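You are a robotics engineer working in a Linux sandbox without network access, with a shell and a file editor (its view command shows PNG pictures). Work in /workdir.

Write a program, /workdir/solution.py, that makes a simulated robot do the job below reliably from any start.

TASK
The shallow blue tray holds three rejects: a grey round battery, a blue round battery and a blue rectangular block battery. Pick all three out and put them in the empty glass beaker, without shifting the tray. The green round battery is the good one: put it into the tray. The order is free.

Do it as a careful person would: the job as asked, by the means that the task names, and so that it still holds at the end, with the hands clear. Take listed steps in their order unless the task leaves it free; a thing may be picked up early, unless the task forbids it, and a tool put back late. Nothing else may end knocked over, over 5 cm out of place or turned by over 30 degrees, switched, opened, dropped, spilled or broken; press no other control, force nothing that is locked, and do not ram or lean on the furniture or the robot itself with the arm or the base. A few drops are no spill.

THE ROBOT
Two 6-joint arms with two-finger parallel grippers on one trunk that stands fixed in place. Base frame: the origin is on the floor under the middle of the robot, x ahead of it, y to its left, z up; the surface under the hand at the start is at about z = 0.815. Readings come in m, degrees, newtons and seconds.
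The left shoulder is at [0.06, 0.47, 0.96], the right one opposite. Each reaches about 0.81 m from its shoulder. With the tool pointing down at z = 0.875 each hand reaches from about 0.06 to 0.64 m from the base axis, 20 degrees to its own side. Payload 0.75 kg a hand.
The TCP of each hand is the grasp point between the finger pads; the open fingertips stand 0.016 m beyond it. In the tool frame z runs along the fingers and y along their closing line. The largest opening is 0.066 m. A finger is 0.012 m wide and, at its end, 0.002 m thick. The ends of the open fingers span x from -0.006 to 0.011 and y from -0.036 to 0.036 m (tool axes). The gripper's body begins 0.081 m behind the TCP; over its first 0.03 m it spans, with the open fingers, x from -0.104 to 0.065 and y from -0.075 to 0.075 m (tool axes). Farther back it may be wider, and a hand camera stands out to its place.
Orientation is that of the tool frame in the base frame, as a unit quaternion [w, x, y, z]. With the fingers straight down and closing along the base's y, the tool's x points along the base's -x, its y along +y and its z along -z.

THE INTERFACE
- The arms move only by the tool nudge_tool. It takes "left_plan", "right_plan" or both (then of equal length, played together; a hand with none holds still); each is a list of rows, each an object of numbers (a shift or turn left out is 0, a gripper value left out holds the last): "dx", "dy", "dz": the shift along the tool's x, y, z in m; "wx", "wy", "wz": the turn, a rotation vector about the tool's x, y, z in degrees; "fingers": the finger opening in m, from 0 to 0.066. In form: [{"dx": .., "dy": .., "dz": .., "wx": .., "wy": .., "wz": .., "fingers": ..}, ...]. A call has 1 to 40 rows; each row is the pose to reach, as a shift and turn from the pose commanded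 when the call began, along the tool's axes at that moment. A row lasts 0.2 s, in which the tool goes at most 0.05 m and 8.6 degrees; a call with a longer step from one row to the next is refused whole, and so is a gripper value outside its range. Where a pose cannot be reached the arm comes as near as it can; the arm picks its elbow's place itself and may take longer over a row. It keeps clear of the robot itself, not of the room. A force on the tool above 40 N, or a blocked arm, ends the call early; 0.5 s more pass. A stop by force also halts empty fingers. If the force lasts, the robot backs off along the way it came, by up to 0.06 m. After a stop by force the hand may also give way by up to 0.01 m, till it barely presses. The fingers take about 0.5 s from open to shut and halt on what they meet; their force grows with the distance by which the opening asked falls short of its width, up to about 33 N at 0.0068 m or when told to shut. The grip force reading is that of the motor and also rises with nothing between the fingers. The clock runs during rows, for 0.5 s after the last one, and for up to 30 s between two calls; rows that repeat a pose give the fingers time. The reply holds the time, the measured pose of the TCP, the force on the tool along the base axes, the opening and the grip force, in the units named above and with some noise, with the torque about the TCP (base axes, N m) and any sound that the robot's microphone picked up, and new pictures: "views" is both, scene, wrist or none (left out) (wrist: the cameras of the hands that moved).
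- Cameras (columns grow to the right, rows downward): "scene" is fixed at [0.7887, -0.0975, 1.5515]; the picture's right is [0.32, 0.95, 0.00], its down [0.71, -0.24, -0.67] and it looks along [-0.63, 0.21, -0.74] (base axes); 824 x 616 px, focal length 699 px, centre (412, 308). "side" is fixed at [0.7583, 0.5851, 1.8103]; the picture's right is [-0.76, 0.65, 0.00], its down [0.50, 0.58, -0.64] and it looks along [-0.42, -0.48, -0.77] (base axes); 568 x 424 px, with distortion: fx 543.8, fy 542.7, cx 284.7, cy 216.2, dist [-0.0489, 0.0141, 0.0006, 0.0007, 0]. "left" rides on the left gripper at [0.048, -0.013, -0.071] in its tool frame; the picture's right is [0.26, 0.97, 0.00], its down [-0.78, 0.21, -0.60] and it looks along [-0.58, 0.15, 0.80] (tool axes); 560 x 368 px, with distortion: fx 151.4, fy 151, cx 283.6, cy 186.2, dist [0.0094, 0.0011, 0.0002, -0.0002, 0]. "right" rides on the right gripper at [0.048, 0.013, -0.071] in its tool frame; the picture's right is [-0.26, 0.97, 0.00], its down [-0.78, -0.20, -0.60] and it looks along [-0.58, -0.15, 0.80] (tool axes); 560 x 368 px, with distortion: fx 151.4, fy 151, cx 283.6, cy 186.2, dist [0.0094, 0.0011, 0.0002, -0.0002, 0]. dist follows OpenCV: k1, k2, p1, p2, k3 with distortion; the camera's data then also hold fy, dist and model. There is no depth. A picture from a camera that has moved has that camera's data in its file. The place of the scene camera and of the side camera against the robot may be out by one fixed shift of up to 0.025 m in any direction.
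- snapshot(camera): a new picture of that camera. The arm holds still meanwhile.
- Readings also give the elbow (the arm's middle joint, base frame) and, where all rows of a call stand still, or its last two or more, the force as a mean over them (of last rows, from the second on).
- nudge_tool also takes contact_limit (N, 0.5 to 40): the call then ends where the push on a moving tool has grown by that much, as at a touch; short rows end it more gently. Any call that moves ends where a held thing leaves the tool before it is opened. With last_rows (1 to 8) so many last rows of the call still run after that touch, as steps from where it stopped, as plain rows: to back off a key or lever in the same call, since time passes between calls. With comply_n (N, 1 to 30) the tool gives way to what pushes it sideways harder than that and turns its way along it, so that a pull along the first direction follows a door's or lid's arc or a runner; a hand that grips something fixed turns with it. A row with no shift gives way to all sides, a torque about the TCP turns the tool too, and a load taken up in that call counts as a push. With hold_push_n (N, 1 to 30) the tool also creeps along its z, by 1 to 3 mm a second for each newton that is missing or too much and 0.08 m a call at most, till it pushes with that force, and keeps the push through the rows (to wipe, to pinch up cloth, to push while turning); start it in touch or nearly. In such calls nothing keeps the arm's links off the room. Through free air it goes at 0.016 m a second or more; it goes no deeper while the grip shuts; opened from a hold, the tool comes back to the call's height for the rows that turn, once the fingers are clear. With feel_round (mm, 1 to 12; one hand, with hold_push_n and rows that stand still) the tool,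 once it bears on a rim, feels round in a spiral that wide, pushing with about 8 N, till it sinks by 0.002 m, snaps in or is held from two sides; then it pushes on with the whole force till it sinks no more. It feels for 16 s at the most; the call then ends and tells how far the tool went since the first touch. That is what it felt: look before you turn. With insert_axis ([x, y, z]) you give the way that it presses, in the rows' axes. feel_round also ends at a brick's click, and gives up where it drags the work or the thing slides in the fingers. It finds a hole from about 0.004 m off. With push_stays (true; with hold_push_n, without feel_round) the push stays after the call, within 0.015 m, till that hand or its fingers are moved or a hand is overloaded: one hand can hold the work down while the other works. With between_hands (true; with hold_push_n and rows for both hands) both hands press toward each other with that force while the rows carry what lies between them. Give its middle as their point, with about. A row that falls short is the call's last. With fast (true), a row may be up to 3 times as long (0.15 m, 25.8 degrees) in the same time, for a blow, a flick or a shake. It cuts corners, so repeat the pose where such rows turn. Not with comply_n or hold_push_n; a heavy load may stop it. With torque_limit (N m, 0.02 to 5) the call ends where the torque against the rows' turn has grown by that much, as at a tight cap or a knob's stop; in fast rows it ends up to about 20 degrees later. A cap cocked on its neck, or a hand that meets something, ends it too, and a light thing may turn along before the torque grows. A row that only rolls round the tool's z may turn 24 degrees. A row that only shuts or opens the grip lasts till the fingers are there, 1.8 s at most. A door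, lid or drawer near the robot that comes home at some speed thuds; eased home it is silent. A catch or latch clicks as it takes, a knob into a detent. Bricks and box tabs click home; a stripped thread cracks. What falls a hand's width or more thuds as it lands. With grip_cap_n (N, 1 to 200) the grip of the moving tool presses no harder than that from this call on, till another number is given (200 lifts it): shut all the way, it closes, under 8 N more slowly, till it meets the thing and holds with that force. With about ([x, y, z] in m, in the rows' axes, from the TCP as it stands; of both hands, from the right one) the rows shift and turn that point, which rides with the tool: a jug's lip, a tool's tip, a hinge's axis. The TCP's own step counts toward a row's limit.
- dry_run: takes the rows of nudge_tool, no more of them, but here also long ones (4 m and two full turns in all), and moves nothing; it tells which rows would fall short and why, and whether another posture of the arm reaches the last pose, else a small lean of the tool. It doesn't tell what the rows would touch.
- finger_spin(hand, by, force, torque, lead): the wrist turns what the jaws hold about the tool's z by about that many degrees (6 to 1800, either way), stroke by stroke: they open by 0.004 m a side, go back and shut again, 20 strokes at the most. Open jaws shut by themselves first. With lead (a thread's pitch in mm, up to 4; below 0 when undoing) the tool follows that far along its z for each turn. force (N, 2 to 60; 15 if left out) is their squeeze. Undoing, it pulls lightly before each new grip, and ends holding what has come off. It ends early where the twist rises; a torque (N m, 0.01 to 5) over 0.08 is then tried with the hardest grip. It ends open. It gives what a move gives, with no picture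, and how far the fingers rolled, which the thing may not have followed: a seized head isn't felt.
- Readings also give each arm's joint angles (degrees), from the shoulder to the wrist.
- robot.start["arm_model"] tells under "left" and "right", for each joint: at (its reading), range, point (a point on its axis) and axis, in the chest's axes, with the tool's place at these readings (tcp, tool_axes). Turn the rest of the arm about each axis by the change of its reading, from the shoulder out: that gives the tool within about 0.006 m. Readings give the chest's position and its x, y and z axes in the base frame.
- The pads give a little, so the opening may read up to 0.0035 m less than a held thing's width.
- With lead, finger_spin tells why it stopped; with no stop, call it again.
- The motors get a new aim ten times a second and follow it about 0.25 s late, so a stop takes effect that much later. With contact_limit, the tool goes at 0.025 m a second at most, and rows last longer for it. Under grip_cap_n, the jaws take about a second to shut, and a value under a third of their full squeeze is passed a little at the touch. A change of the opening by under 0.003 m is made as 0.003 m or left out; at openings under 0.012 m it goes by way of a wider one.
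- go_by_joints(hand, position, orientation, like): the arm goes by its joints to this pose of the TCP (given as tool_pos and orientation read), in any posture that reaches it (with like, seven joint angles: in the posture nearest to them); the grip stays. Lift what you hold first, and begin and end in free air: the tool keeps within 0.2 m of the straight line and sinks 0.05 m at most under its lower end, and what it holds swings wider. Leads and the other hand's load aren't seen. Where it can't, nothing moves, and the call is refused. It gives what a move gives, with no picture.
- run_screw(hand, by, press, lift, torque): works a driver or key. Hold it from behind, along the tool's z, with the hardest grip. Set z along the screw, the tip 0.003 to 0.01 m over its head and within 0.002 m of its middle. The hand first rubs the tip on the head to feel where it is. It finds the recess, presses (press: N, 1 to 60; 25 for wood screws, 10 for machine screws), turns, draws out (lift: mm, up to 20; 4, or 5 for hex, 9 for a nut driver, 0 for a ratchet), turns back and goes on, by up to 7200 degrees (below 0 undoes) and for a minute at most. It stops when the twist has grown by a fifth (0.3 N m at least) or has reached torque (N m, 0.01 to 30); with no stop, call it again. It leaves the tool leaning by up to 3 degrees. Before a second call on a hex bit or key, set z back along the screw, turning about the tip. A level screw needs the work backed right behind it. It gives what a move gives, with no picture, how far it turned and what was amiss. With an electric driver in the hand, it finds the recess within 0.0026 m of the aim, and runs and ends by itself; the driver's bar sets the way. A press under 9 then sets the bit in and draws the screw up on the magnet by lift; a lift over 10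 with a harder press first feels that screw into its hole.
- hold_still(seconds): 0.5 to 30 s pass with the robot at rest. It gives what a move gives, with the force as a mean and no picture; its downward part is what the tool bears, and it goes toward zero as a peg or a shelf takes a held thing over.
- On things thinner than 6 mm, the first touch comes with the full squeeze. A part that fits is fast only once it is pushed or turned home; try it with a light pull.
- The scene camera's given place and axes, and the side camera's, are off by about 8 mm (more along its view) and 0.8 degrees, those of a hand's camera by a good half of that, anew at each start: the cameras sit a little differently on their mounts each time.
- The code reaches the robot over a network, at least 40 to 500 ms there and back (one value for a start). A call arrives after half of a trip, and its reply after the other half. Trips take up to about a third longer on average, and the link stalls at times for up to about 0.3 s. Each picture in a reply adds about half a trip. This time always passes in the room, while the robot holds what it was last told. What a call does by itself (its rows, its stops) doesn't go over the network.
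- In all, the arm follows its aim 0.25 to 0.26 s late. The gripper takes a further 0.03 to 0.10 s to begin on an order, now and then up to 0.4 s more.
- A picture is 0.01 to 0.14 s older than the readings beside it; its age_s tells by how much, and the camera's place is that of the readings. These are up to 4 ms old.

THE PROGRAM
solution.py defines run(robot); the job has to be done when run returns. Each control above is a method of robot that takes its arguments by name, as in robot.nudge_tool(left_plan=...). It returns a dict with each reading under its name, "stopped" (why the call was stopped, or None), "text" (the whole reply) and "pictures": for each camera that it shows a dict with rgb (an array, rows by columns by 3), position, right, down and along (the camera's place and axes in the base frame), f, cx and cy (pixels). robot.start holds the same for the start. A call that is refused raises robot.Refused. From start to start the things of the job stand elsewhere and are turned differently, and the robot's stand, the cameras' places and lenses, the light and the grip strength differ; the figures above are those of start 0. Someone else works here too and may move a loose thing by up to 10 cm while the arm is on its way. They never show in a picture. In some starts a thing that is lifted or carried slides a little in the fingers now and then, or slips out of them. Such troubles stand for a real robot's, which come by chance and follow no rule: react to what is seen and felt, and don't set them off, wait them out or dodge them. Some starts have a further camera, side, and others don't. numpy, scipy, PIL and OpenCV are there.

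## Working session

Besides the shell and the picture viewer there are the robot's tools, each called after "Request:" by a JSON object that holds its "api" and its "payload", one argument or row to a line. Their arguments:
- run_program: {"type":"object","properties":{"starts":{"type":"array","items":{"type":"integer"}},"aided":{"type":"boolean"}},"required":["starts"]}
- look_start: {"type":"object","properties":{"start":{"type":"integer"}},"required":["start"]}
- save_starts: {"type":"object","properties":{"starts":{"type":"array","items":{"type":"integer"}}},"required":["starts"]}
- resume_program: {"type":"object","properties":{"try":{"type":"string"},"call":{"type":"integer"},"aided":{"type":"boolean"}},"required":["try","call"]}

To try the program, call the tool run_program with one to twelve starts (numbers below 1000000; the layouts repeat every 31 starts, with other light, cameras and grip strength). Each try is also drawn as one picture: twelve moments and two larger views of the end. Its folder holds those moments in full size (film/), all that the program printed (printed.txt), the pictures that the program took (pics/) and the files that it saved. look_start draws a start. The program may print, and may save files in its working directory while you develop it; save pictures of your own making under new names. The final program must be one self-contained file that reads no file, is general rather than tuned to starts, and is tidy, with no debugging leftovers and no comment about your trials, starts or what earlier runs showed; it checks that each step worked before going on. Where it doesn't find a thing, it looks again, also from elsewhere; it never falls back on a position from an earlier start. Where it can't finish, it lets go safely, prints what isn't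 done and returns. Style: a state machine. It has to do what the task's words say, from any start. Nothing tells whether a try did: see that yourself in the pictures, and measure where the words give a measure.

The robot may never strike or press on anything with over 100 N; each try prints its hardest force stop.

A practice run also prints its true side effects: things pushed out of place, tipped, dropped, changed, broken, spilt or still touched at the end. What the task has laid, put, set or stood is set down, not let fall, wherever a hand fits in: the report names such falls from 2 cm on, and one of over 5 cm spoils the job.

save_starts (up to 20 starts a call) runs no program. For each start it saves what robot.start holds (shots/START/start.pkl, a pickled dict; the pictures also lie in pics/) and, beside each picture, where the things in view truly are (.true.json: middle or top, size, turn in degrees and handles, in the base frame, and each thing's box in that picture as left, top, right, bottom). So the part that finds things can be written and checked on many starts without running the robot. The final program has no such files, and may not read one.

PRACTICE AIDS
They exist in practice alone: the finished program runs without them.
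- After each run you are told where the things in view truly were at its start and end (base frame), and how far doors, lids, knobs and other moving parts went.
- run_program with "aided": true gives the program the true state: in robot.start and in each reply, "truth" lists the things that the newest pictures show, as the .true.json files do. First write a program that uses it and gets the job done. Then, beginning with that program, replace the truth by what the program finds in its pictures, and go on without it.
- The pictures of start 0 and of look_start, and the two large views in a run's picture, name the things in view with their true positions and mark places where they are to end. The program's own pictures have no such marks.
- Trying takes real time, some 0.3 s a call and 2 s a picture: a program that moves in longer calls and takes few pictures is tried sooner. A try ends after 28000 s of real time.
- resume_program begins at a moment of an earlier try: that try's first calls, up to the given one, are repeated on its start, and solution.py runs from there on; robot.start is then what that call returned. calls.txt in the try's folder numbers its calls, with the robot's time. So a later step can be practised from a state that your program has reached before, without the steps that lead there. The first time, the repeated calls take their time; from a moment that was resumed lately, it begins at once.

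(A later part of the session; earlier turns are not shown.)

```bash
cd /workdir/dev; cat src/c_vision.py
```

```text
# ---------------------------------------------------------------- seeing

class View:
    """One undistorted picture, balanced so that the table is white, with the camera's pose."""

    def __init__(self, picture, eye, axes, pivot):
        self.eye, self.axes, self.pivot = eye, axes, pivot
        self.focal = np.array([picture['f'], picture.get('fy', picture['f'])])
        self.middle = np.array([picture['cx'], picture['cy']])
        lens = np.array([[self.focal[0], 0, self.middle[0]], [0, self.focal[1], self.middle[1]], [0, 0, 1]])
        distortion = np.array(picture.get('dist', np.zeros(5)), float)
        raw = np.asarray(picture['rgb'], np.float32)
        rgb = cv2.undistort(raw, lens, distortion)
        self.clear = (cv2.undistort(np.ones_like(raw[..., 0]), lens, distortion) > 0.99).astype(np.float32)
        table = self.sample(rgb, self.pixels(combinations(np.arange(0.25, 0.7, 0.01), np.arange(-0.3, 0.3, 0.01), [TABLE])))
        table = table[table.min(1) > 40]
        if len(table) < 100:
            table = rgb.reshape(-1, 3)
        white = np.median(table[table.min(1) >= np.percentile(table.min(1), 50)], axis=0)
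        self.rgb = cv2.GaussianBlur(rgb / np.maximum(white, 1), (0, 0), 0.7)
        self.grey = self.rgb.mean(2)

    def pixels(self, points):
        rays = (points - self.eye) @ self.axes
        return rays[..., :2] / np.maximum(rays[..., 2:], 1e-4) * self.focal + self.middle

    def pixel_size(self, point):
        return (point - self.eye) @ self.axes[:, 2] / self.focal[0]

    def ground(self, pixel, z):
        ray = self.axes @ np.r_[(pixel - self.middle) / self.focal, 1]
        return self.eye + ray * (z - self.eye[2]) / min(ray[2], -1e-6)

    @staticmethod
    def sample(image, pixels):
        grid = np.clip(pixels, -1e4, 1e4).astype(np.float32).reshape(len(pixels), -1, 2)
        return cv2.remap(image, grid, None, cv2.INTER_LINEAR).reshape(pixels.shape[:-1] + image.shape[2:])

    def silhouette(self, points, margin=0):
        mask = np.zeros(self.clear.shape, np.uint8)
        hull = cv2.convexHull(np.clip(self.pixels(points), -4000, 4000).round().astype(np.int32))
        cv2.fillConvexPoly(mask, hull, 1)
        if margin:
            cv2.polylines(mask, [hull], True, 1, 2 * margin)
        return mask > 0

    def hide(self, points, margin=2):
        """Leave out of all later fits whatever lies behind the hull of these points."""
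        self.clear[self.silhouette(points, margin)] = 0

    def correct(self, skew):
        """Raise the camera by skew[0] and tilt it about the hand by skew[1:]."""
        tilt = turn([skew[1], skew[2], 0])
        self.eye = self.pivot + tilt @ (self.eye - self.pivot) + skew[0] * Z
        self.axes = tilt @ self.axes
        self.pivot = self.pivot + skew[0] * Z

    def differs_from(self, earlier):
        """Where something has come or gone since an earlier view of the same fixed camera, with a margin."""
        differs = (np.abs(self.rgb - earlier.rgb).max(2) > 0.2).astype(np.uint8)
        return cv2.dilate(cv2.morphologyEx(differs, cv2.MORPH_OPEN, np.ones((3, 3))), np.ones((9, 9))) > 0

    def shows_table(self, points):
        """For each of a group of points close together, whether it shows the plain table top."""
        colours = self.sample(self.rgb, self.pixels(points))
        level = np.median(colours, axis=(-2, -1), keepdims=True)
        return (colours.min(-1) > 0.65) & (np.abs(colours - level).max(-1) < 0.14)

    def evidence(self, colour):
        """Per pixel, from -1 to 1, how much it looks like that colour."""
        r, g, b = cv2.split(self.rgb)
        tint = (b - r) / (b + 0.05)
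        hue = (g - r + 0.012) / (np.maximum(b - r, 0) + 0.024)
        if colour == 'teal':
            return np.minimum(ramp(tint, 0.2, 0.45), np.minimum(ramp(hue, 0.2, 0.45), ramp(hue, 1.0, 0.8)))
        if colour == 'blue':
            return np.min([ramp(tint, 0.15, 0.35), ramp(hue, 0.51, 0.39), ramp(b, 0.12, 0.3)], axis=0)
        if colour == 'green':
            return ramp((g - np.maximum(r, b)) / (g + 0.05), 0.03, 0.2)
        pale = ramp(np.ptp(self.rgb, axis=2) / (self.rgb.max(2) + 0.05), 0.55, 0.3)
        unlettered = cv2.morphologyEx(self.grey, cv2.MORPH_OPEN, np.ones((3, 3)))
        return np.min([pale, ramp(unlettered, 0.75, 0.55), -self.evidence('green')], axis=0)


def edge_offsets(view, feature, pixels, normals, reach, ridge=False):
    """How far along each normal the feature drops most steeply (or has its trough), and how clearly."""
    steps = np.arange(-reach - 2, reach + 2.01, 0.5)
    lines = pixels[:, None] + normals[:, None] * steps[:, None]
    profile = view.sample(feature, lines)
    if ridge:
        response = 4 * gaussian_filter1d(profile, 2.4, axis=1, order=2)
    else:
        response = -2 * gaussian_filter1d(profile, 1.2, axis=1, order=1)
    best = response[:, 4:-4].argmax(1) + 4
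    rows = np.arange(len(best))
    before, peak, after = (response[rows, best + k] for k in (-1, 0, 1))
    fraction = np.clip(0.5 * (before - after) / np.minimum(before - 2 * peak + after, -1e-9), -1, 1)
    clear = view.sample(view.clear, lines).min(1) > 0.99
    return steps[best] + 0.5 * fraction, peak * clear, clear


def fit_outline(view, outline, move, spread, feature, faintest, reaches, ridge=False):
    """Find the parameters x for which move(points, x) lays the outline on the feature's edges.

    outline(x) gives points and normals before the move, and spread is how far each parameter is
    expected to be from zero. Returns x and the share of the visible outline that was found.
    """
    x = np.zeros(len(spread))
    for reach in reaches:
        points, outward = outline(x)
        pixels = view.pixels(move(points, x))
        tangents = view.pixels(move(points + 1e-4 * np.cross(outward, unit(points - view.eye)), x)) - pixels
        normals = unit(tangents[:, ::-1] * [1, -1])
        normals *= np.sign(np.sum(normals * (view.pixels(move(points + 1e-4 * outward, x)) - pixels), 1))[:, None]
        offsets, strength, clear = edge_offsets(view, feature, pixels, normals, reach, ridge)
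        slopes = np.stack([np.sum((view.pixels(move(points, x + 1e-3 * spread * e)) - pixels) * normals, 1) * 1e3
                           for e in np.eye(len(x))], 1)
        step = np.zeros(len(x))
        for tolerance in (reach, reach / 2, reach / 4, reach / 4):
            errors = offsets - slopes @ step
            weights = (strength > faintest) / (1 + (errors / tolerance) ** 2) ** 2
            weighted = slopes.T * weights
            step = np.linalg.solve(weighted @ slopes + np.eye(len(x)), weighted @ offsets - x / spread)
        x = x + step * spread
    return x, np.mean((strength > faintest) & (np.abs(errors) < 1.0)) / max(clear.mean(), 0.5)


def refine(view, thing, skew_spread):
    """Fit a thing that stands level; with it, how much the hand is higher and more tilted than thought."""
    def slide(points, x):
        return thing.centre + (points - thing.centre) @ about(Z, x[2]).T + [x[0], x[1], 0]

    def move(points, x):
        return view.pivot + (slide(points, x) - view.pivot - x[3] * Z) @ turn([x[4], x[5], 0])

    def outline(x):
        eye = view.eye - [x[0], x[1], 0]
        return thing.rim_edges(eye) if thing.shape == 'tray' else thing.outline(eye, 96)

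    spread = np.maximum(np.r_[0.008, 0.008, 8 * DEG * (thing.shape != 'beaker'), skew_spread], 1e-6)
    if thing.shape == 'tray':
        feature, faintest, reaches = view.rgb[..., 2] - view.rgb[..., 0], 0.012, (10, 8, 6, 4, 3, 2, 2)
    elif thing.shape == 'beaker':
        feature, faintest, reaches = np.log(view.grey + 0.05), 0.03, (6, 4, 3, 2, 2)
    elif thing.shape == 'cell' and thing.on_tray_floor and thing.colour != 'green':
        feature, faintest, reaches = np.log(view.rgb[..., 0] + 0.05), 0.05, (5, 4, 3, 2)
    else:
        feature, faintest, reaches = view.evidence(thing.colour), 0.15, (5, 4, 3, 2)
    x, share = fit_outline(view, outline, move, spread, feature, faintest, reaches, thing.shape == 'beaker')
    return thing.at(slide(thing.centre, x), about(Z, x[2]) @ thing.axes), x[3:], share


def match(view, thing, evidence, shifts):
    """For each shift of the thing, how well the evidence fills its outline and stops there (-1 to 1)."""
    points, normals = thing.outline(view.eye, 28)
    middle = points.mean(0)
    inside = np.vstack([points - 0.002 * normals, middle + 0.45 * (points[::2] - middle)])
    filled = view.sample(evidence, view.pixels(inside + shifts[:, None])).mean(1)
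    spilt = view.sample(evidence, view.pixels(points + 0.003 * normals + shifts[:, None])).mean(1)
    return 0.6 * filled - 0.4 * spilt


def search(view, poses, evidence, radius):
    """The best of the poses, each shifted by up to radius, and its score."""
    step = 0.004 if poses[0].shape == 'tray' else 0.002
    offsets = np.arange(-int(radius / step), int(radius / step) + 1) * step
    shifts = combinations(offsets, offsets, [0])
    scores = np.array([match(view, pose, evidence, shifts) for pose in poses])
    k, j = np.unravel_index(scores.argmax(), scores.shape)
    return poses[k].at(poses[k].centre + shifts[j], poses[k].axes), scores[k, j]


def blobs(view, model, evidence):
    """Spots on the table where a patch of the model's colour is large enough, with their reach."""
    count, _, stats, middles = cv2.connectedComponentsWithStats((evidence > 0).astype(np.uint8))
    found = []
    for k in range(1, count):
        spot = view.ground(middles[k], TABLE + model.half.min())
        share = stats[k, cv2.CC_STAT_AREA] * view.pixel_size(spot) ** 2 / (4 * np.sort(model.half)[1:].prod())
        if in_work_area(spot) and 0.15 < share < 8:
            found.append((abs(np.log(share)), spot * [1, 1, 0] + TABLE * Z, 0.012 + 0.01 * np.sqrt(share)))
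    return [entry[1:] for entry in sorted(found, key=lambda entry: entry[0])[:12]]


def in_work_area(point):
    return all(low < value < high for value, (low, high) in zip(point, WORK_AREA))


def find_rims(view, area=WORK_AREA):
    """Places where the beaker's dark rim may be, best first, each with a score up to 1."""
    model, step = MODELS['beaker'], 0.00125
    border = 36
    xs, ys = (np.arange(low - border * step, high + border * step, step) for low, high in area)
    plane = np.stack(np.broadcast_arrays(xs[:, None], ys, TABLE + 2 * model.half[2]), -1)
    pixels = view.pixels(plane)
    top = cv2.GaussianBlur(view.sample(np.log(view.grey + 0.05), pixels), (0, 0), 0.6)
    top[view.sample(view.clear, pixels) < 0.99] = np.nan

    def shifted(offset):
        i, j = border + np.round(offset[:2] / step).astype(int)
        return top[i:i + len(xs) - 2 * border, j:j + len(ys) - 2 * border]

    total = 0
    for radius in RIM_RADIUS * np.array([0.95, 1.0, 1.05]):
        votes = 0
        for way in circle(1, 48):
            beside = np.minimum(shifted(way * (radius - 0.004)), shifted(way * (radius + 0.004)))
            votes = votes + np.nan_to_num(np.clip((beside - shifted(way * radius)) / 0.12, -0.3, 1))
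        total = np.maximum(total, votes / 48)
    found = []
    for _ in range(4):
        i, j = np.unravel_index(total.argmax(), total.shape)
        centre = np.array([xs[i + border], ys[j + border], TABLE + model.half[2]])
        found.append((model.at(centre, np.eye(3)), float(total[i, j])))
        total[max(i - 24, 0):i + 24, max(j - 24, 0):j + 24] = -1
    return found


def nominal_mount(hand):
    """Place and axes of a hand's camera in the tool frame, as drawn."""
    side = 1 if hand == 'left' else -1
    right, along = unit(np.array([0.2565 * side, 0.9665, 0])), unit(np.array([-0.5775, 0.1533 * side, 0.802]))
    return np.array([0.048, -0.013 * side, -0.071]), np.array([right, np.cross(along, right), along]).T


def calibrate_mount(pictures, hand):
    """The camera's true place and axes in the tool frame, from pictures of the wide open fingertips."""
    eye, axes = nominal_mount(hand)
    views = [View(picture, eye, axes, eye) for picture in pictures]
    view = views[0]
    brightest = np.max([each.rgb.max(2) / np.percentile(each.grey[:150], 80) for each in views], axis=0)

    def outline(shift):
        found = []
        for side in (-1, 1):
            corners = finger_corners(MAX_OPENING, side, FINGER[:2])
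            points, normals = trace(corners[hull_order(corners, eye + shift)], eye + shift, 120)
            keep = points[:, 2] > FINGER[1][0] + 0.001
            found.append((points[keep], normals[keep]))
        return tuple(np.vstack(part) for part in zip(*found))

    points, normals = outline(np.zeros(3))
    shifts = combinations(*[np.arange(-0.0168, 0.017, 0.0012)] * 3)
    dark = cv2.GaussianBlur(ramp(brightest, 0.9, 0.5), (0, 0), 1.0)
    inner, outer = (view.sample(dark, view.pixels(points[::2] + gap * normals[::2] - shifts[:, None]))
                    for gap in (-0.001, 0.001))
    first = shifts[(inner - outer).mean(1).argmax()]

    def move(points, x):
        return eye + (points - eye - first - x[:3]) @ turn(x[3:])

    spread = np.r_[[0.004] * 3, [0.35 * DEG] * 3]
    x, share = fit_outline(view, lambda x: outline(first + x[:3]), move, spread, -brightest, 0.03, (4, 3, 2, 2))
    return eye + first + x[:3], turn(x[3:]) @ axes, share


def hide_fingers(view, position, axes, opening):
    for side in (-1, 1):
        for sections in zip(FINGER, FINGER[1:]):
            view.hide(position + finger_corners(opening, side, sections) @ axes.T)


def surface_under(point, tray):
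    return TABLE + TRAY_FLOOR * (tray is not None and tray.surrounds(point))


def cap_contrast(view, cell):
    """How much whiter the cell's cap is than the tray, or than the table on either side of it."""
    white = np.where(view.clear > 0, view.rgb.min(2), np.float32(0.7))
    lines = combinations(np.arange(-0.015, 0.016, 0.003), [0.017, 0.0195, 0.022], [0.003])[:, [1, 0, 2]]
    profile = view.sample(white, view.pixels(cell.world(lines))).reshape(-1, 3).mean(1)
    if cell.on_tray_floor:
        return profile[4:7].mean() - 0.4
    return np.max(profile[3:-3] - np.maximum(profile[:-6], profile[6:]))


def facing_its_cap(view, cell):
    """The cell with the same sleeve, turned so that its cap is at the whiter end."""
    other = cell.at(cell.world(sum(SLEEVE) * X), cell.axes @ about(Z, np.pi))
    return max((cell, other), key=lambda each: cap_contrast(view, each))


def standing(thing, tray):
    """The thing let down on the table or the tray's floor."""
    height = surface_under(thing.centre, None if thing.shape == 'tray' else tray) + thing.half_height
    return thing.at(np.r_[thing.centre[:2], height], thing.axes)


def locate(view, model, tray=None, spots=None, rests=None):
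    """Poses and scores of a tray or battery, best first, near the given spots or anywhere in view."""
    evidence = view.evidence(model.colour) * view.clear

    def best_near(spot, radius, rest):
        poses = [standing(model.at(spot, about(Z, yaw) @ rest), tray) for yaw in np.arange(0, 180, 12) * DEG]
        thing, score = search(view, poses, evidence, radius)
        return standing(thing, tray), score

    found = []
    for spot, radius in blobs(view, model, evidence) if spots is None else spots:
        for rest in rests or model.rests():
            thing, score = best_near(spot, radius, rest)
            if model.shape == 'cell':
                thing = facing_its_cap(view, thing)
            elif model.shape == 'block' and score > 0.3:
                # The silhouette of so tall a thing changes from place to place.
                thing = refine(view, best_near(thing.centre, 0.012, rest)[0], np.zeros(3))[0]
                score = match(view, thing, evidence, np.zeros((1, 3)))[0]
            found.append((thing, score))
    return sorted(found, key=lambda entry: -entry[1])


def candidates(view, model, tray=None):
    return find_rims(view) if model.shape == 'beaker' else locate(view, model, tray)


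def clarity(view, battery, score):
    """Up to 2.6 for a battery that is well filled, lies free and shows its cap, as a shadow does not."""
    points, normals = battery.outline(view.eye, 28)
    around = np.vstack([points + gap * normals for gap in (0.012, 0.022)])
    free = 1 if battery.on_tray_floor else view.shows_table(around).mean()
    cap = cap_contrast(view, battery) if battery.shape == 'cell' else 0.2
    return score + free + 2 * np.clip(cap, -0.1, 0.3)


def clear_batteries(view, model, tray, hint):
    """Poses and scores of a battery, the clearest first. Less will do for a reject that lies at the hint."""
    found = locate(view, model, tray)[:6]
    if hint is not None:
        steps = combinations([-1, 0, 1], [-1, 0, 1], [0])
        found += locate(view, model, tray, [(hint + 0.025 * step, 0.014) for step in steps])
    found = [entry for entry in found if entry[1] > (0.72 if model.name == GOOD else 0.4)]
    margins = []
    for battery, score in found:
        likely = hint is not None and model.name in REJECTS and length((battery.centre - hint)[:2]) < 0.055
        margins.append(clarity(view, battery, score) - (1.25 if likely else 1.65))
    return [found[k] for k in np.argsort(margins)[::-1] if margins[k] > 0]


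def relocate(view, thing, radius):
    """The thing's pose and score, if it has at most shifted by radius and turned a little."""
    if thing.shape == 'beaker':
        return find_rims(view, [(middle - radius, middle + radius) for middle in thing.centre[:2]])[0]
    poses = [thing.at(thing.centre, about(Z, yaw * DEG) @ thing.axes) for yaw in (0, -7, 7)]
    return search(view, poses, view.evidence(thing.colour) * view.clear, radius)


def tray_area(view, tray):
    """The part of the picture in which the tray and what it holds can show."""
    return view.silhouette(tray.world(np.vstack([tray.corners(), tray.corners() + 0.03 * Z])))


def read_tray(view, models, tray):
    """Poses and scores of those of the like-coloured batteries that account best for that colour in the tray.

    Also returns the area that they account for, which counts the less the worse they fit.
    """
    best = [], 0
    for model in models:
        evidence = view.evidence(model.colour) * view.clear
        for battery, score in locate(view, model, tray, [(tray.centre, 0.055)]):
            if score < 0.5 or not battery.on_tray_floor:
                continue
            covered = view.silhouette(battery.outline(view.eye, 48)[0])
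            area = evidence[covered].sum() * (score * view.pixel_size(battery.centre)) ** 2 - 0.007 ** 2
            if battery.shape == 'cell':
                area += 0.01 ** 2 * ramp(cap_contrast(view, battery), -0.1, 0.3)
            remainder = copy.copy(view)
            remainder.clear = view.clear * ~covered
            more, more_area = read_tray(remainder, [each for each in models if each is not model], tray)
            if area + more_area > best[1]:
                best = [(battery, score), *more], area + more_area
    return best


def shows_in_beaker(view, beaker, colour):
    """Whether something of that colour lies in the lower half of the beaker."""
    lower = view.silhouette(np.vstack([beaker.world(circle(0.03, 16) + z * Z) for z in (-beaker.half[2], -0.01)]))
    mouth = view.silhouette(beaker.world(circle(0.031, 24) + beaker.half[2] * Z))
    patch = (view.evidence(colour) > 0.3) & lower & mouth & (view.clear > 0)
    scale = view.pixel_size(beaker.centre - 0.03 * Z)
    return cv2.erode(patch.astype(np.uint8), np.ones((2, 2))).sum() * scale ** 2 > 0.008 ** 2


def is_bare(view, spots):
    """For each spot, whether there is nothing but table top for a finger's length around it."""
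    around = np.vstack([circle(radius, 16) for radius in (0.012, 0.03, 0.05)])
    return view.shows_table(spots[:, None] + around).all(1)
```

```bash
cd /workdir/dev; cat src/d_arm.py src/e_plan.py
```

```text
# ---------------------------------------------------------------- the arms

SHOULDER, ELBOW = 1, 2
CRUISE = TABLE + 0.165
JOINT_LOW = np.array([-170, -95, 10, -110, 15, -165]) * DEG
JOINT_HIGH = np.array([170, 66, 170, 110, 120, 165]) * DEG
USUAL_LAG = np.array([[-0.12, -2.2, -0.8, -0.15, -0.18, -0.2], [0.12, -0.4, -0.15, 0.12, 0.18, 0.15]]) * DEG
LAG_RANGE = np.array([0.6, 2.5, 1.2, 0.6, 0.9, 0.8]) * DEG
GRIP_FORCE = 18
LAST_BIT = 0.012


def stretch(height):
    """How far from the shoulder the wrist may go at that height above it.

    Only work near the table gets the full reach: in a nearly straight arm, friction reads as a large force.
    """
    return np.interp(height, [0.11, 0.21], [0.592, 0.572])


class Interrupted(Exception):
    """A move ended before its last row."""


class Arm:
    """One arm. Poses are those of the real hand: the readings, corrected by what its camera has shown.

    A joint stops short of its aim by friction and sag. That lag is kept for either way of turning,
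    measured anew after each move and added to the next aim.
    """

    def __init__(self, robot, name):
        self.robot, self.name = robot, name
        model, chest = robot.start['arm_model'][name], np.array(robot.start['chest position'])
        points = np.array(model['point'])
        upper = points[3] - points[1]
        self.base = chest + points[1]
        self.upper, self.fore, self.hand = length(np.array([upper, points[5] - points[3], model['tcp'] - points[5]]))
        self.crook = np.arctan2(upper @ np.cross(model['axis'][1], Z), upper[2]) - model['at'][1] * DEG
        self.mount = nominal_mount(name)
        self.skew = np.zeros(3)
        self.lag = USUAL_LAG.copy()
        self.rising = np.zeros(6, int)
        self.held = None
        self.parked = False
        self.note(robot.start)
        self.aim = self.q.copy()

    def forward(self, q):
        upper, fore = q[1] + self.crook, q[1] + q[2]
        wrist = (self.upper * np.array([np.sin(upper), 0, np.cos(upper)])
                 + self.fore * np.array([np.sin(fore), 0, np.cos(fore)]))
        waist = about(Z, q[0])
        axes = waist @ about(Y, fore) @ Rotation.from_euler('ZYZ', q[3:]).as_matrix()
        return self.base + waist @ wrist + self.hand * axes[:, 2], axes

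    def inverse(self, position, axes):
        wrist = position - self.hand * axes[..., 2] - self.base
        span = length(wrist)
        waist = np.arctan2(wrist[..., 1], wrist[..., 0])
        polar = np.arccos(wrist[..., 2] / span)
        excess = self.upper ** 2 - self.fore ** 2
        shoulder = polar - np.arccos(np.clip((span ** 2 + excess) / (2 * self.upper * span), -1, 1)) - self.crook
        fore = polar + np.arccos(np.clip((span ** 2 - excess) / (2 * self.fore * span), -1, 1))
        rest = about(Y, -fore) @ about(Z, -waist) @ axes
        return np.stack([waist, shoulder, fore - shoulder, np.arctan2(rest[..., 1, 2], rest[..., 0, 2]),
                         np.arccos(np.clip(rest[..., 2, 2], -1, 1)), np.arctan2(rest[..., 2, 1], -rest[..., 2, 0])], -1)

    @property
    def tilt(self):
        return turn([self.skew[1], self.skew[2], 0])

    def pose(self, q=None):
        position, axes = self.forward(self.q if q is None else q)
        return position + self.skew[0] * Z, self.tilt @ axes

    def tip(self, q=None):
        position, axes = self.pose(q)
        return position + axes @ TIP

    @property
    def radius(self):
        return length((self.tip() - self.base)[:2])

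    def joints(self, position, axes):
        return self.inverse(position - self.skew[0] * Z, self.tilt.T @ axes)

    def to_wrist(self, position, axes):
        return position - self.skew[0] * Z - self.hand * axes[..., 2] @ self.tilt - self.base

    def within_reach(self, position, axes):
        """The position, drawn level toward the shoulder as far as it takes to reach it."""
        wrist = self.to_wrist(position, axes)
        level = wrist * [1, 1, 0]
        beyond = length(level) - np.sqrt(np.maximum(stretch(wrist[..., 2]) ** 2 - wrist[..., 2] ** 2, 0))
        return position - unit(level) * np.maximum(beyond, 0)[..., None]

    def strain(self, position, axes):
        """A cost for poses near the end of the reach or of a joint's range; infinite beyond."""
        q, wrist = self.joints(position, axes), self.to_wrist(position, axes)
        span = length(wrist)
        room = np.minimum(q - JOINT_LOW, JOINT_HIGH - q)
        cost = (np.maximum(span - 0.57, 0) / 0.012) ** 2 + np.sum(np.maximum(1 - room[..., 3:] / (20 * DEG), 0) ** 2, -1)
        possible = (span < stretch(wrist[..., 2]) - 0.002) & (room.min(-1) > 0)
        return np.where(possible, cost + (q[..., 5] / (150 * DEG)) ** 2, np.inf)

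    def with_fixed_elbow(self, q, position, axes):
        """Joints near q that put the fingertips where that pose has them; the tool may lean a little."""
        free = [0, 1, 3, 4, 5]

        def miss(joints):
            return np.r_[position + axes @ TIP - self.tip(joints), 0.005 * turn_vector(axes @ self.pose(joints)[1].T)]

        q = q.copy()
        for _ in range(4):
            error = miss(q)
            slopes = np.stack([(error - miss(q + 1e-5 * np.eye(6)[k])) / 1e-5 for k in free], 1)
            q[free] += np.linalg.lstsq(slopes, error, rcond=None)[0]
        return q

    def note(self, reply):
        w, x, y, z = reply[self.name + '_orientation']
        self.q = self.inverse(np.array(reply[self.name + '_tool_pos']), Rotation.from_quat([x, y, z, w]).as_matrix())
        self.opening = reply[self.name + '_grip_width']
        self.reply = reply

    def send(self, aims, **options):
        """Play aims, given as joint angles, as rows of nudge_tool."""
        fingers = {'fingers': float(options.pop('fingers'))} if 'fingers' in options else {}
        self.parked = False
        for first in range(0, len(aims), 40):
            start, start_axes = self.forward(self.aim)
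            rows = []
            for aim in aims[first:first + 40]:
                position, axes = self.forward(aim)
                values = np.r_[(position - start) @ start_axes, turn_vector(start_axes.T @ axes) / DEG]
                rows.append(dict(zip(('dx', 'dy', 'dz', 'wx', 'wy', 'wz'), map(float, values)), **fingers))
            self.note(self.robot.nudge_tool(**{self.name + '_plan': rows}, **options))
            self.aim = aim
            if self.reply['stopped']:
                raise Interrupted(self.reply['stopped'])

    def follow(self, path, **options):
        """Bring the joints themselves along the path, and come to rest."""
        aims, aim, last = [], self.aim, self.q
        for q in path:
            moves = np.abs(q - last) > 0.03 * DEG
            self.rising = np.where(moves, q > last, self.rising)
            last = np.where(moves, q, last)
            following = np.where(moves, q + self.lag[self.rising, range(6)], aim)
            count = self.rows_between(aim, following, 0.045, 8 * DEG)
            aims += list(np.linspace(aim, following, count + 1)[1:])
            aim = following
        self.send(aims + [aim] * 2, **options)
        self.lag[self.rising, range(6)] = self.aim - self.q
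        self.lag = np.clip(self.lag, USUAL_LAG - LAG_RANGE, USUAL_LAG + LAG_RANGE)

    def rows_between(self, a, b, shift, angle):
        (start, start_axes), (end, end_axes) = self.forward(a), self.forward(b)
        turned = max(length(turn_vector(start_axes.T @ end_axes)), np.abs(b - a).max() / 2)
        return int(max(length(end - start) / shift, turned / angle)) + 1

    def column(self, q):
        """Joints on the way from q straight up to cruising height."""
        position, axes = self.pose(q)
        rise = CRUISE - self.tip(q)[2]
        steps = np.linspace(0, rise, int(rise / 0.02) + 2) if rise > 0.003 else [0]
        return [self.joints(self.within_reach(position + step * Z, axes), axes) for step in steps]

    def crossing(self, a, b):
        """Joints on a straight way from a to b that starts and ends softly."""
        start, end = self.pose(a)[0], self.pose(b)[0]
        path = []
        for phase in np.linspace(0, np.pi, self.rows_between(a, b, 0.022, 4.5 * DEG) + 2)[1:]:
            share = (1 - np.cos(phase)) / 2
            axes = self.pose(a + share * (b - a))[1]
            path.append(self.joints(self.within_reach(start + share * (end - start), axes), axes))
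        return path

    def travel(self, position, axes, **options):
        """Go up, across above everything of the job, and down to the pose. The fingers move only once they are up."""
        up = self.column(self.q)
        if len(up) > 1:
            self.follow(up[1:])
        if self.tip(self.aim - USUAL_LAG[self.rising, range(6)])[2] > self.tip()[2] + 0.008:
            self.restate(self.aim)
        self.lag = USUAL_LAG.copy()
        down = self.column(self.joints(self.within_reach(position, axes), axes))[::-1]
        self.follow(self.crossing(self.q, down[0]) + down[1:], **options)

    def restate(self, aim):
        """Give the aim outright. Rows only count from the last aim, which the robot changes when it gives way."""
        position, axes = self.forward(aim)
        x, y, z, w = Rotation.from_matrix(axes).as_quat().tolist()
        self.note(self.robot.go_by_joints(hand=self.name, position=position.tolist(), orientation=[w, x, y, z],
                                          like=self.reply[self.name + '_joint angles']))
        self.aim = aim
        self.rising = (self.aim - self.q > USUAL_LAG.mean(0)).astype(int)

    def creep(self, position, axes, rise, **options):
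        """A short, exact move to that far above the pose, from where sink() leads to it.

        The elbow keeps still, so that its play stays out of it.
        """
        arc = min(rise, LAST_BIT)
        goal = self.with_fixed_elbow(self.q, position + (rise - arc) * Z, axes)
        goal[SHOULDER] -= arc / self.radius
        self.follow(np.linspace(self.q, goal, self.rows_between(self.q, goal, 0.005, 2 * DEG) + 1)[1:], **options)

    def line_up(self, position, axes):
        """Whether the shoulder alone would bring the fingertips to that pose; if not, turn the other joints to suit."""
        goal = self.with_fixed_elbow(self.q, position, axes)
        goal[SHOULDER] = self.q[SHOULDER]
        if length(self.tip(goal) - self.tip()) < 0.0022:
            return True
        self.follow([goal])
        return False

    def sink(self, height):
        """Lower the fingertips to that height by the shoulder alone, in steps that make up for its sticking.

        Returns how far above it they have ended, which is more than a little only if they stand on something.
        """
        down = np.eye(6)[SHOULDER] / self.radius
        aim = self.aim.copy()
        aim[SHOULDER] = max(aim[SHOULDER], self.q[SHOULDER] + self.lag[1, SHOULDER])
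        left, owed = self.tip()[2] - height, 0
        while left > 0.0016:
            if owed > 1.2 * DEG * self.radius:
                self.send([aim - owed * down] * 2)
                break
            step = max(left - owed - 0.005, 0.0015)
            aim = aim + step * down
            self.send([aim] * 2)
            sunk = left - (self.tip()[2] - height)
            left, owed = left - sunk, max(owed + step - sunk, 0)
        return left

    def lift_off(self):
        """Start upward by the shoulder alone, so that nothing is dragged while its friction turns round."""
        height, aim = self.tip()[2], self.aim.copy()
        aim[SHOULDER] = min(aim[SHOULDER], self.q[SHOULDER] + 0.8 * self.lag[0, SHOULDER])
        for _ in range(6):
            aim = aim - 0.7 * DEG * np.eye(6)[SHOULDER]
            self.send(list(np.linspace(self.aim, aim, 4)[1:]))
            if self.tip()[2] > height + 0.003:
                break
        self.rising[SHOULDER] = 0
        self.lag[0, SHOULDER] = self.aim[SHOULDER] - self.q[SHOULDER]

    def set_fingers(self, opening, rows=4):
        self.send([self.aim] * rows, fingers=np.clip(opening, 0, MAX_OPENING), grip_cap_n=GRIP_FORCE)

    def look(self):
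        """The view of the hand's camera, without what the fingers hide."""
        picture = (self.reply.get('pictures') or {}).get(self.name) or self.picture()
        position, axes = self.pose()
        view = View(picture, position + axes @ self.mount[0], axes @ self.mount[1], position)
        hide_fingers(view, position, axes, self.opening)
        return view

    def picture(self):
        return self.robot.snapshot(camera=self.name)['pictures'][self.name]

    def adjust(self, view, skew):
        view.correct(skew)
        self.skew = self.skew + skew

    @property
    def rest_place(self):
        return np.array([0.28, 0.9 * self.base[1], TABLE + 0.27])

    @property
    def open_if_empty(self):
        return {'fingers': MAX_OPENING} if self.held is None else {}

    def park(self):
        if not self.parked:
            self.travel(self.rest_place, DOWN, **self.open_if_empty)
            self.parked = True

    def regain(self):
        """Get clear of the table and give the arm a known aim, when its aim is not known."""
        position, axes = self.pose()
        if position[2] < CRUISE:
            lifted = self.within_reach(np.r_[position[:2], CRUISE + 0.04], axes)
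            rows = [dict(zip(('dx', 'dy', 'dz'), map(float, share * (lifted - position) @ axes)))
                    for share in np.linspace(0, 1, 11)[1:]]
            self.note(self.robot.nudge_tool(**{self.name + '_plan': rows}))
            position, axes = self.pose()
        self.restate(self.joints(self.within_reach(position + 0.03 * Z, axes), axes))


# ---------------------------------------------------------------- choosing poses

BODY = (((-0.039, -0.075, -0.112), (0.030, 0.075, -0.076)),
        ((0.030, -0.026, -0.100), (0.066, 0.026, -0.072)),
        ((-0.105, -0.027, -0.145), (-0.039, 0.027, -0.100)),
        ((-0.030, -0.030, -0.230), (0.030, 0.030, -0.112)))
TRAY_CLEARANCE = 0.0032
DEEPEST_PINCH = 0.020


@dataclass
class Plan:
    arm: Arm
    position: np.ndarray
    axes: np.ndarray
    opening: float
    cost: float


def tool_axes(heading, pitch, roll):
    """Tool down and closing across the heading, its tip swung along the heading, then rolled about it."""
    return about(Z, heading) @ about(X, roll) @ about(Y, -pitch) @ DOWN


def box_skin(low, high):
    ticks = [np.linspace(a, b, int((b - a) / 0.02) + 2) for a, b in zip(low, high)]
    points = combinations(*ticks)
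    return points[(np.isclose(points, low) | np.isclose(points, high)).any(1)]


BODY_POINTS = np.vstack([box_skin(*box) for box in BODY])


def finger_points(opening):
    heights = 0.016 - np.array([0, 3, 6, 10, 14, 18, 22, 27, 33, 40, 48, 57, 66, 82]) / 1000
    table = np.array(FINGER)[::-1]
    sections = np.array([np.interp(heights, table[:, 0], column) for column in table.T]).T
    return np.vstack([finger_corners(opening, side, sections) for side in (-1, 1)])


def tip_corners(opening):
    return np.vstack([finger_corners(opening, side, FINGER[:1]) for side in (-1, 1)])


def lowest(points, axes):
    """How high above the TCP the lowest of these points of the tool is."""
    return (axes[..., 2, :] @ points.T).min(-1)


def crowding(gap, wanted):
    """A cost for a gap narrower than wanted; infinite where hardly any is left."""
    return np.where(gap < 0.25 * wanted, np.inf, 10 * np.maximum(1 - gap / wanted, 0) ** 2)


def best_plan(arm, positions, axes, costs, opening, things, spot, held=None, slack=0):
    """The cheapest pose at the spot that the arm can come down to without touching the things.

    With some slack, the fingertips may brush past the low ones.
    """
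    costs = costs + arm.strain(positions, axes)
    order = np.argsort(costs)[:np.isfinite(costs).sum()]
    slim = finger_points(opening)
    if held is not None:
        slim = np.vstack([slim, held.world(held.corners())])
    points = np.vstack([slim, BODY_POINTS])
    best = None
    for first in range(0, len(order), 32):
        batch = order[first:first + 32]
        if best is not None and costs[batch[0]] >= best.cost:
            break
        turned = points @ axes[batch].transpose(0, 2, 1)
        cloud = np.stack([arm.within_reach(positions[batch] + rise * Z, axes[batch])[:, None] + turned
                          for rise in (0, 0.04, 0.08)], 1)
        total = costs[batch] + crowding(cloud[:, 0, len(slim):, 2].min(1) - TABLE, 0.05)
        for thing in things:
            within = thing.surrounds(spot)
            if thing.shape == 'beaker' and not within:
                total += crowding(thing.distance(cloud, within).min((1, 2)), 0.025)
            elif length(thing.centre - positions[batch[0]]) < 0.2:
                wanted = 0.009 if within and held is not None else 0.004
                total += crowding(thing.distance(cloud[:, 0], within).min(1) + slack, wanted + slack)
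        k = total.argmin()
        if total[k] < (np.inf if best is None else best.cost):
            best = Plan(arm, positions[batch[k]], axes[batch[k]], opening, total[k])
    return best


def pinches(battery, widest):
    """Headings along which the battery can be pinched, each with its width."""
    across = [(axis, half) for axis, half in zip(battery.axes.T, battery.half) if abs(axis[2]) < 0.5 and 2 * half < widest]
    return [(np.arctan2(-side * axis[0], side * axis[1]), 2 * half) for axis, half in across for side in (1, -1)]


def grasp_position(battery, axes, opening):
    """Where the TCP goes so that the pads meet the battery's middle, or its upper part if it is tall."""
    low = max(battery.bottom + TRAY_CLEARANCE * battery.on_tray_floor, battery.top - DEEPEST_PINCH)
    height = low - lowest(tip_corners(opening - 0.007), axes)
    tip = axes @ TIP
    back = (max(battery.centre[2], low + 0.008 * (battery.shape == 'block')) - height - tip[..., 2]) / axes[..., 2, 2]
    position = battery.centre - tip - axes[..., 2] * back[..., None]
    position[..., 2] = height
    return position


def centred_grasp(arm, battery, axes, costs, opening, things):
    """The best grasp with one of these tool axes that leaves room all round."""
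    return best_plan(arm, grasp_position(battery, axes, opening), axes, costs, opening, things, battery.centre)


def shifted_grasp(arm, battery, axes, costs, opening, things):
    """The same for a battery close to something: the grasp may be off its middle or less deep, and brush past."""
    spare_depth = min(2 * battery.half_height - TRAY_CLEARANCE, DEEPEST_PINCH) - 0.009
    options = combinations([0, -3, 3], [0, -2, 2, -3.5, 3.5, -5, 5], [0, 0.5, 1] if battery.shape == 'block' else [0])
    across = unit(axes[0, :, 1] * [1, 1, 0])
    shifts = options @ np.array([0.001 * np.cross(across, Z), 0.001 * across, spare_depth * Z])
    positions = grasp_position(battery, axes, opening)[:, None] + shifts
    costs = costs[:, None] + np.sum((options / [4, 3, 1]) ** 2, 1)
    return best_plan(arm, positions.reshape(-1, 3), np.repeat(axes, len(shifts), axis=0), costs.ravel(), opening,
                     things, battery.centre, slack=0.005)


def plan_grasp(arm, battery, pitch, things):
    round_one = battery.shape == 'cell'
    options = combinations(np.arange(-15, 16, 5), np.arange(-15, 16, 7.5))
    costs = np.sum((options / ([8, 10] if round_one else [5, 7])) ** 2, 1) + (pitch / (28 * DEG)) ** 2
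    roll, twist = options.T * DEG
    return cheapest(centred_grasp(arm, battery, tool_axes(heading + twist, pitch, roll), costs + 50 * width,
                                  width + (0.013 if round_one and battery.on_tray_floor else 0.020), things)
                    for heading, width in pinches(battery, 0.03))


def plan_tight_grasp(arm, battery, pitch, things):
    """A grasp with the fingers opened only a little, if need be by the battery's ends."""
    step_between_tips = np.linspace(-0.005, 0.005, 9)
    costs = (step_between_tips / 0.0035) ** 2 + (pitch / (28 * DEG)) ** 2
    return cheapest(shifted_grasp(arm, battery, tool_axes(heading, pitch, np.arcsin(step_between_tips / width)),
                                  costs + 30 * width, width + 0.009, things)
                    for heading, width in pinches(battery, MAX_OPENING))


def cheapest(plans):
    return min(filter(None, plans), key=lambda plan: plan.cost, default=None)


def as_held(battery, position, axes):
    """The battery in the tool frame once the fingers, closing at that pose, have squared and centred it."""
    held = battery.seen_from(position, axes)
    if held.shape == 'cell' and abs(held.axes[1, 0]) < 0.5:
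        along = unit(held.axes[:, 0] * [1, 0, 1])
        squared = np.array([along, Y, np.cross(along, Y)]).T
    else:
        across = held.axes[:, np.abs(held.axes[1]).argmax()]
        squared = turn(np.cross(across * np.sign(across[1]), Y)) @ held.axes
    return held.at(held.centre * [1, 0, 1], squared)


def width_of(held):
    return 2 * np.abs(held.axes[1]) @ held.half


def plan_drop(arm, held, beaker, things):
    """A pose that holds the battery as deep in the beaker as there is room for."""
    heading, pitch, roll, depth = combinations(np.arange(0, 360, 20) * DEG, np.arange(-40, 41, 10) * DEG,
                                               np.arange(-30, 31, 10) * DEG, [0.028, 0.022, 0.016, 0.010, 0.004]).T
    axes = tool_axes(heading, pitch, roll)
    positions = np.r_[beaker.centre[:2], beaker.top] - depth[:, None] * Z - axes @ held.centre
    turned = arm.joints(positions, axes)[:, 5] - arm.q[5]
    costs = ((pitch / (35 * DEG)) ** 2 + (roll / (20 * DEG)) ** 2 + ((0.028 - depth) / 0.014) ** 2
             + (turned / (150 * DEG)) ** 2)
    return best_plan(arm, positions, axes, costs, width_of(held) + 0.006, things, beaker.centre, held)


def set_down_position(held, axes, spot):
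    """Where the TCP goes so that battery and fingertips end just above the spot."""
    points = np.vstack([tip_corners(width_of(held) + 0.006), held.world(held.corners())])
    position = spot - axes @ held.centre
    position[..., 2] = spot[..., 2] + TRAY_CLEARANCE - lowest(points, axes)
    return position


def plan_set_down(arm, held, spots, spot_costs, things):
    """A pose that lays the battery level on one of the spots."""
    by_its_sleeve = held.shape == 'cell' and abs(held.axes[1, 0]) < 0.5
    along = held.axes[:, 0 if by_its_sleeve else np.abs(held.axes[0]).argmax()]
    heading, slant, roll, index = combinations(np.arange(0, 360, 15) * DEG, np.array([-8, 0, 8]) * DEG,
                                               np.arange(-16, 17, 8) * DEG, range(len(spots))).T
    index = index.astype(int)
    axes = tool_axes(heading, np.arctan(-along[2] / along[0]) + slant, roll)
    costs = (slant / (5 * DEG)) ** 2 + (roll / (10 * DEG)) ** 2 + spot_costs[index]
    return best_plan(arm, set_down_position(held, axes, spots[index]), axes, costs, width_of(held) + 0.006,
                     things, spots[0], held)


def others(world, name):
    return [thing for thing in world.values() if thing.name != name]


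def plan_delivery(arm, held, world):
    things = others(world, held.name)
    if held.name != GOOD:
        return plan_drop(arm, held, world['beaker'], things)
    tray = world['tray']
    spots = combinations([-0.008, 0, 0.008], [-0.03, -0.015, 0, 0.015, 0.03], [TRAY_FLOOR - tray.half[2]])
    return plan_set_down(arm, held, tray.world(spots), (length(spots[:, :2]) / 0.03) ** 2, things)


def plan_move(arms, battery, world, deliver, tight):
    """The best grasp of the battery from which it can also be delivered; its cost covers both."""
    things = others(world, battery.name)
    planner, step = (plan_tight_grasp, 12) if tight else (plan_grasp, 6)
    grasps = [planner(arm, battery, pitch, things) for arm in arms for pitch in np.arange(-48, 49, step) * DEG]
    best = None
    for grasp in sorted(filter(None, grasps), key=lambda plan: plan.cost):
        if best is not None and grasp.cost >= best.cost:
            break
        delivery = deliver(grasp.arm, as_held(battery, grasp.position, grasp.axes), world)
        if delivery is not None:
            best = cheapest([best, replace(grasp, cost=grasp.cost + delivery.cost)])
    return best


def plan_look(arms, point, way):
    """A pose, at cruising height or above, that looks about that way and has the point clear of the fingers."""
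    heading, pitch, roll = combinations(np.arange(-90, 91, 15) * DEG, np.arange(-20, 61, 10) * DEG,
                                        np.arange(-20, 21, 10) * DEG).T
    axes = tool_axes(heading, pitch, roll)
    sight = axes @ unit(np.array([-0.1, 0, 1]))
    eyes = point - sight * np.maximum(0.2, (CRUISE + 0.09 - point[2]) / -sight[:, 2])[:, None]
    costs = (length(sight - way) / (20 * DEG)) ** 2 + (roll / (20 * DEG)) ** 2
    return cheapest(best_plan(arm, eyes - axes @ arm.mount[0], axes, costs + 0.3 * arm.parked, MAX_OPENING, [], point)
                    for arm in arms)
```

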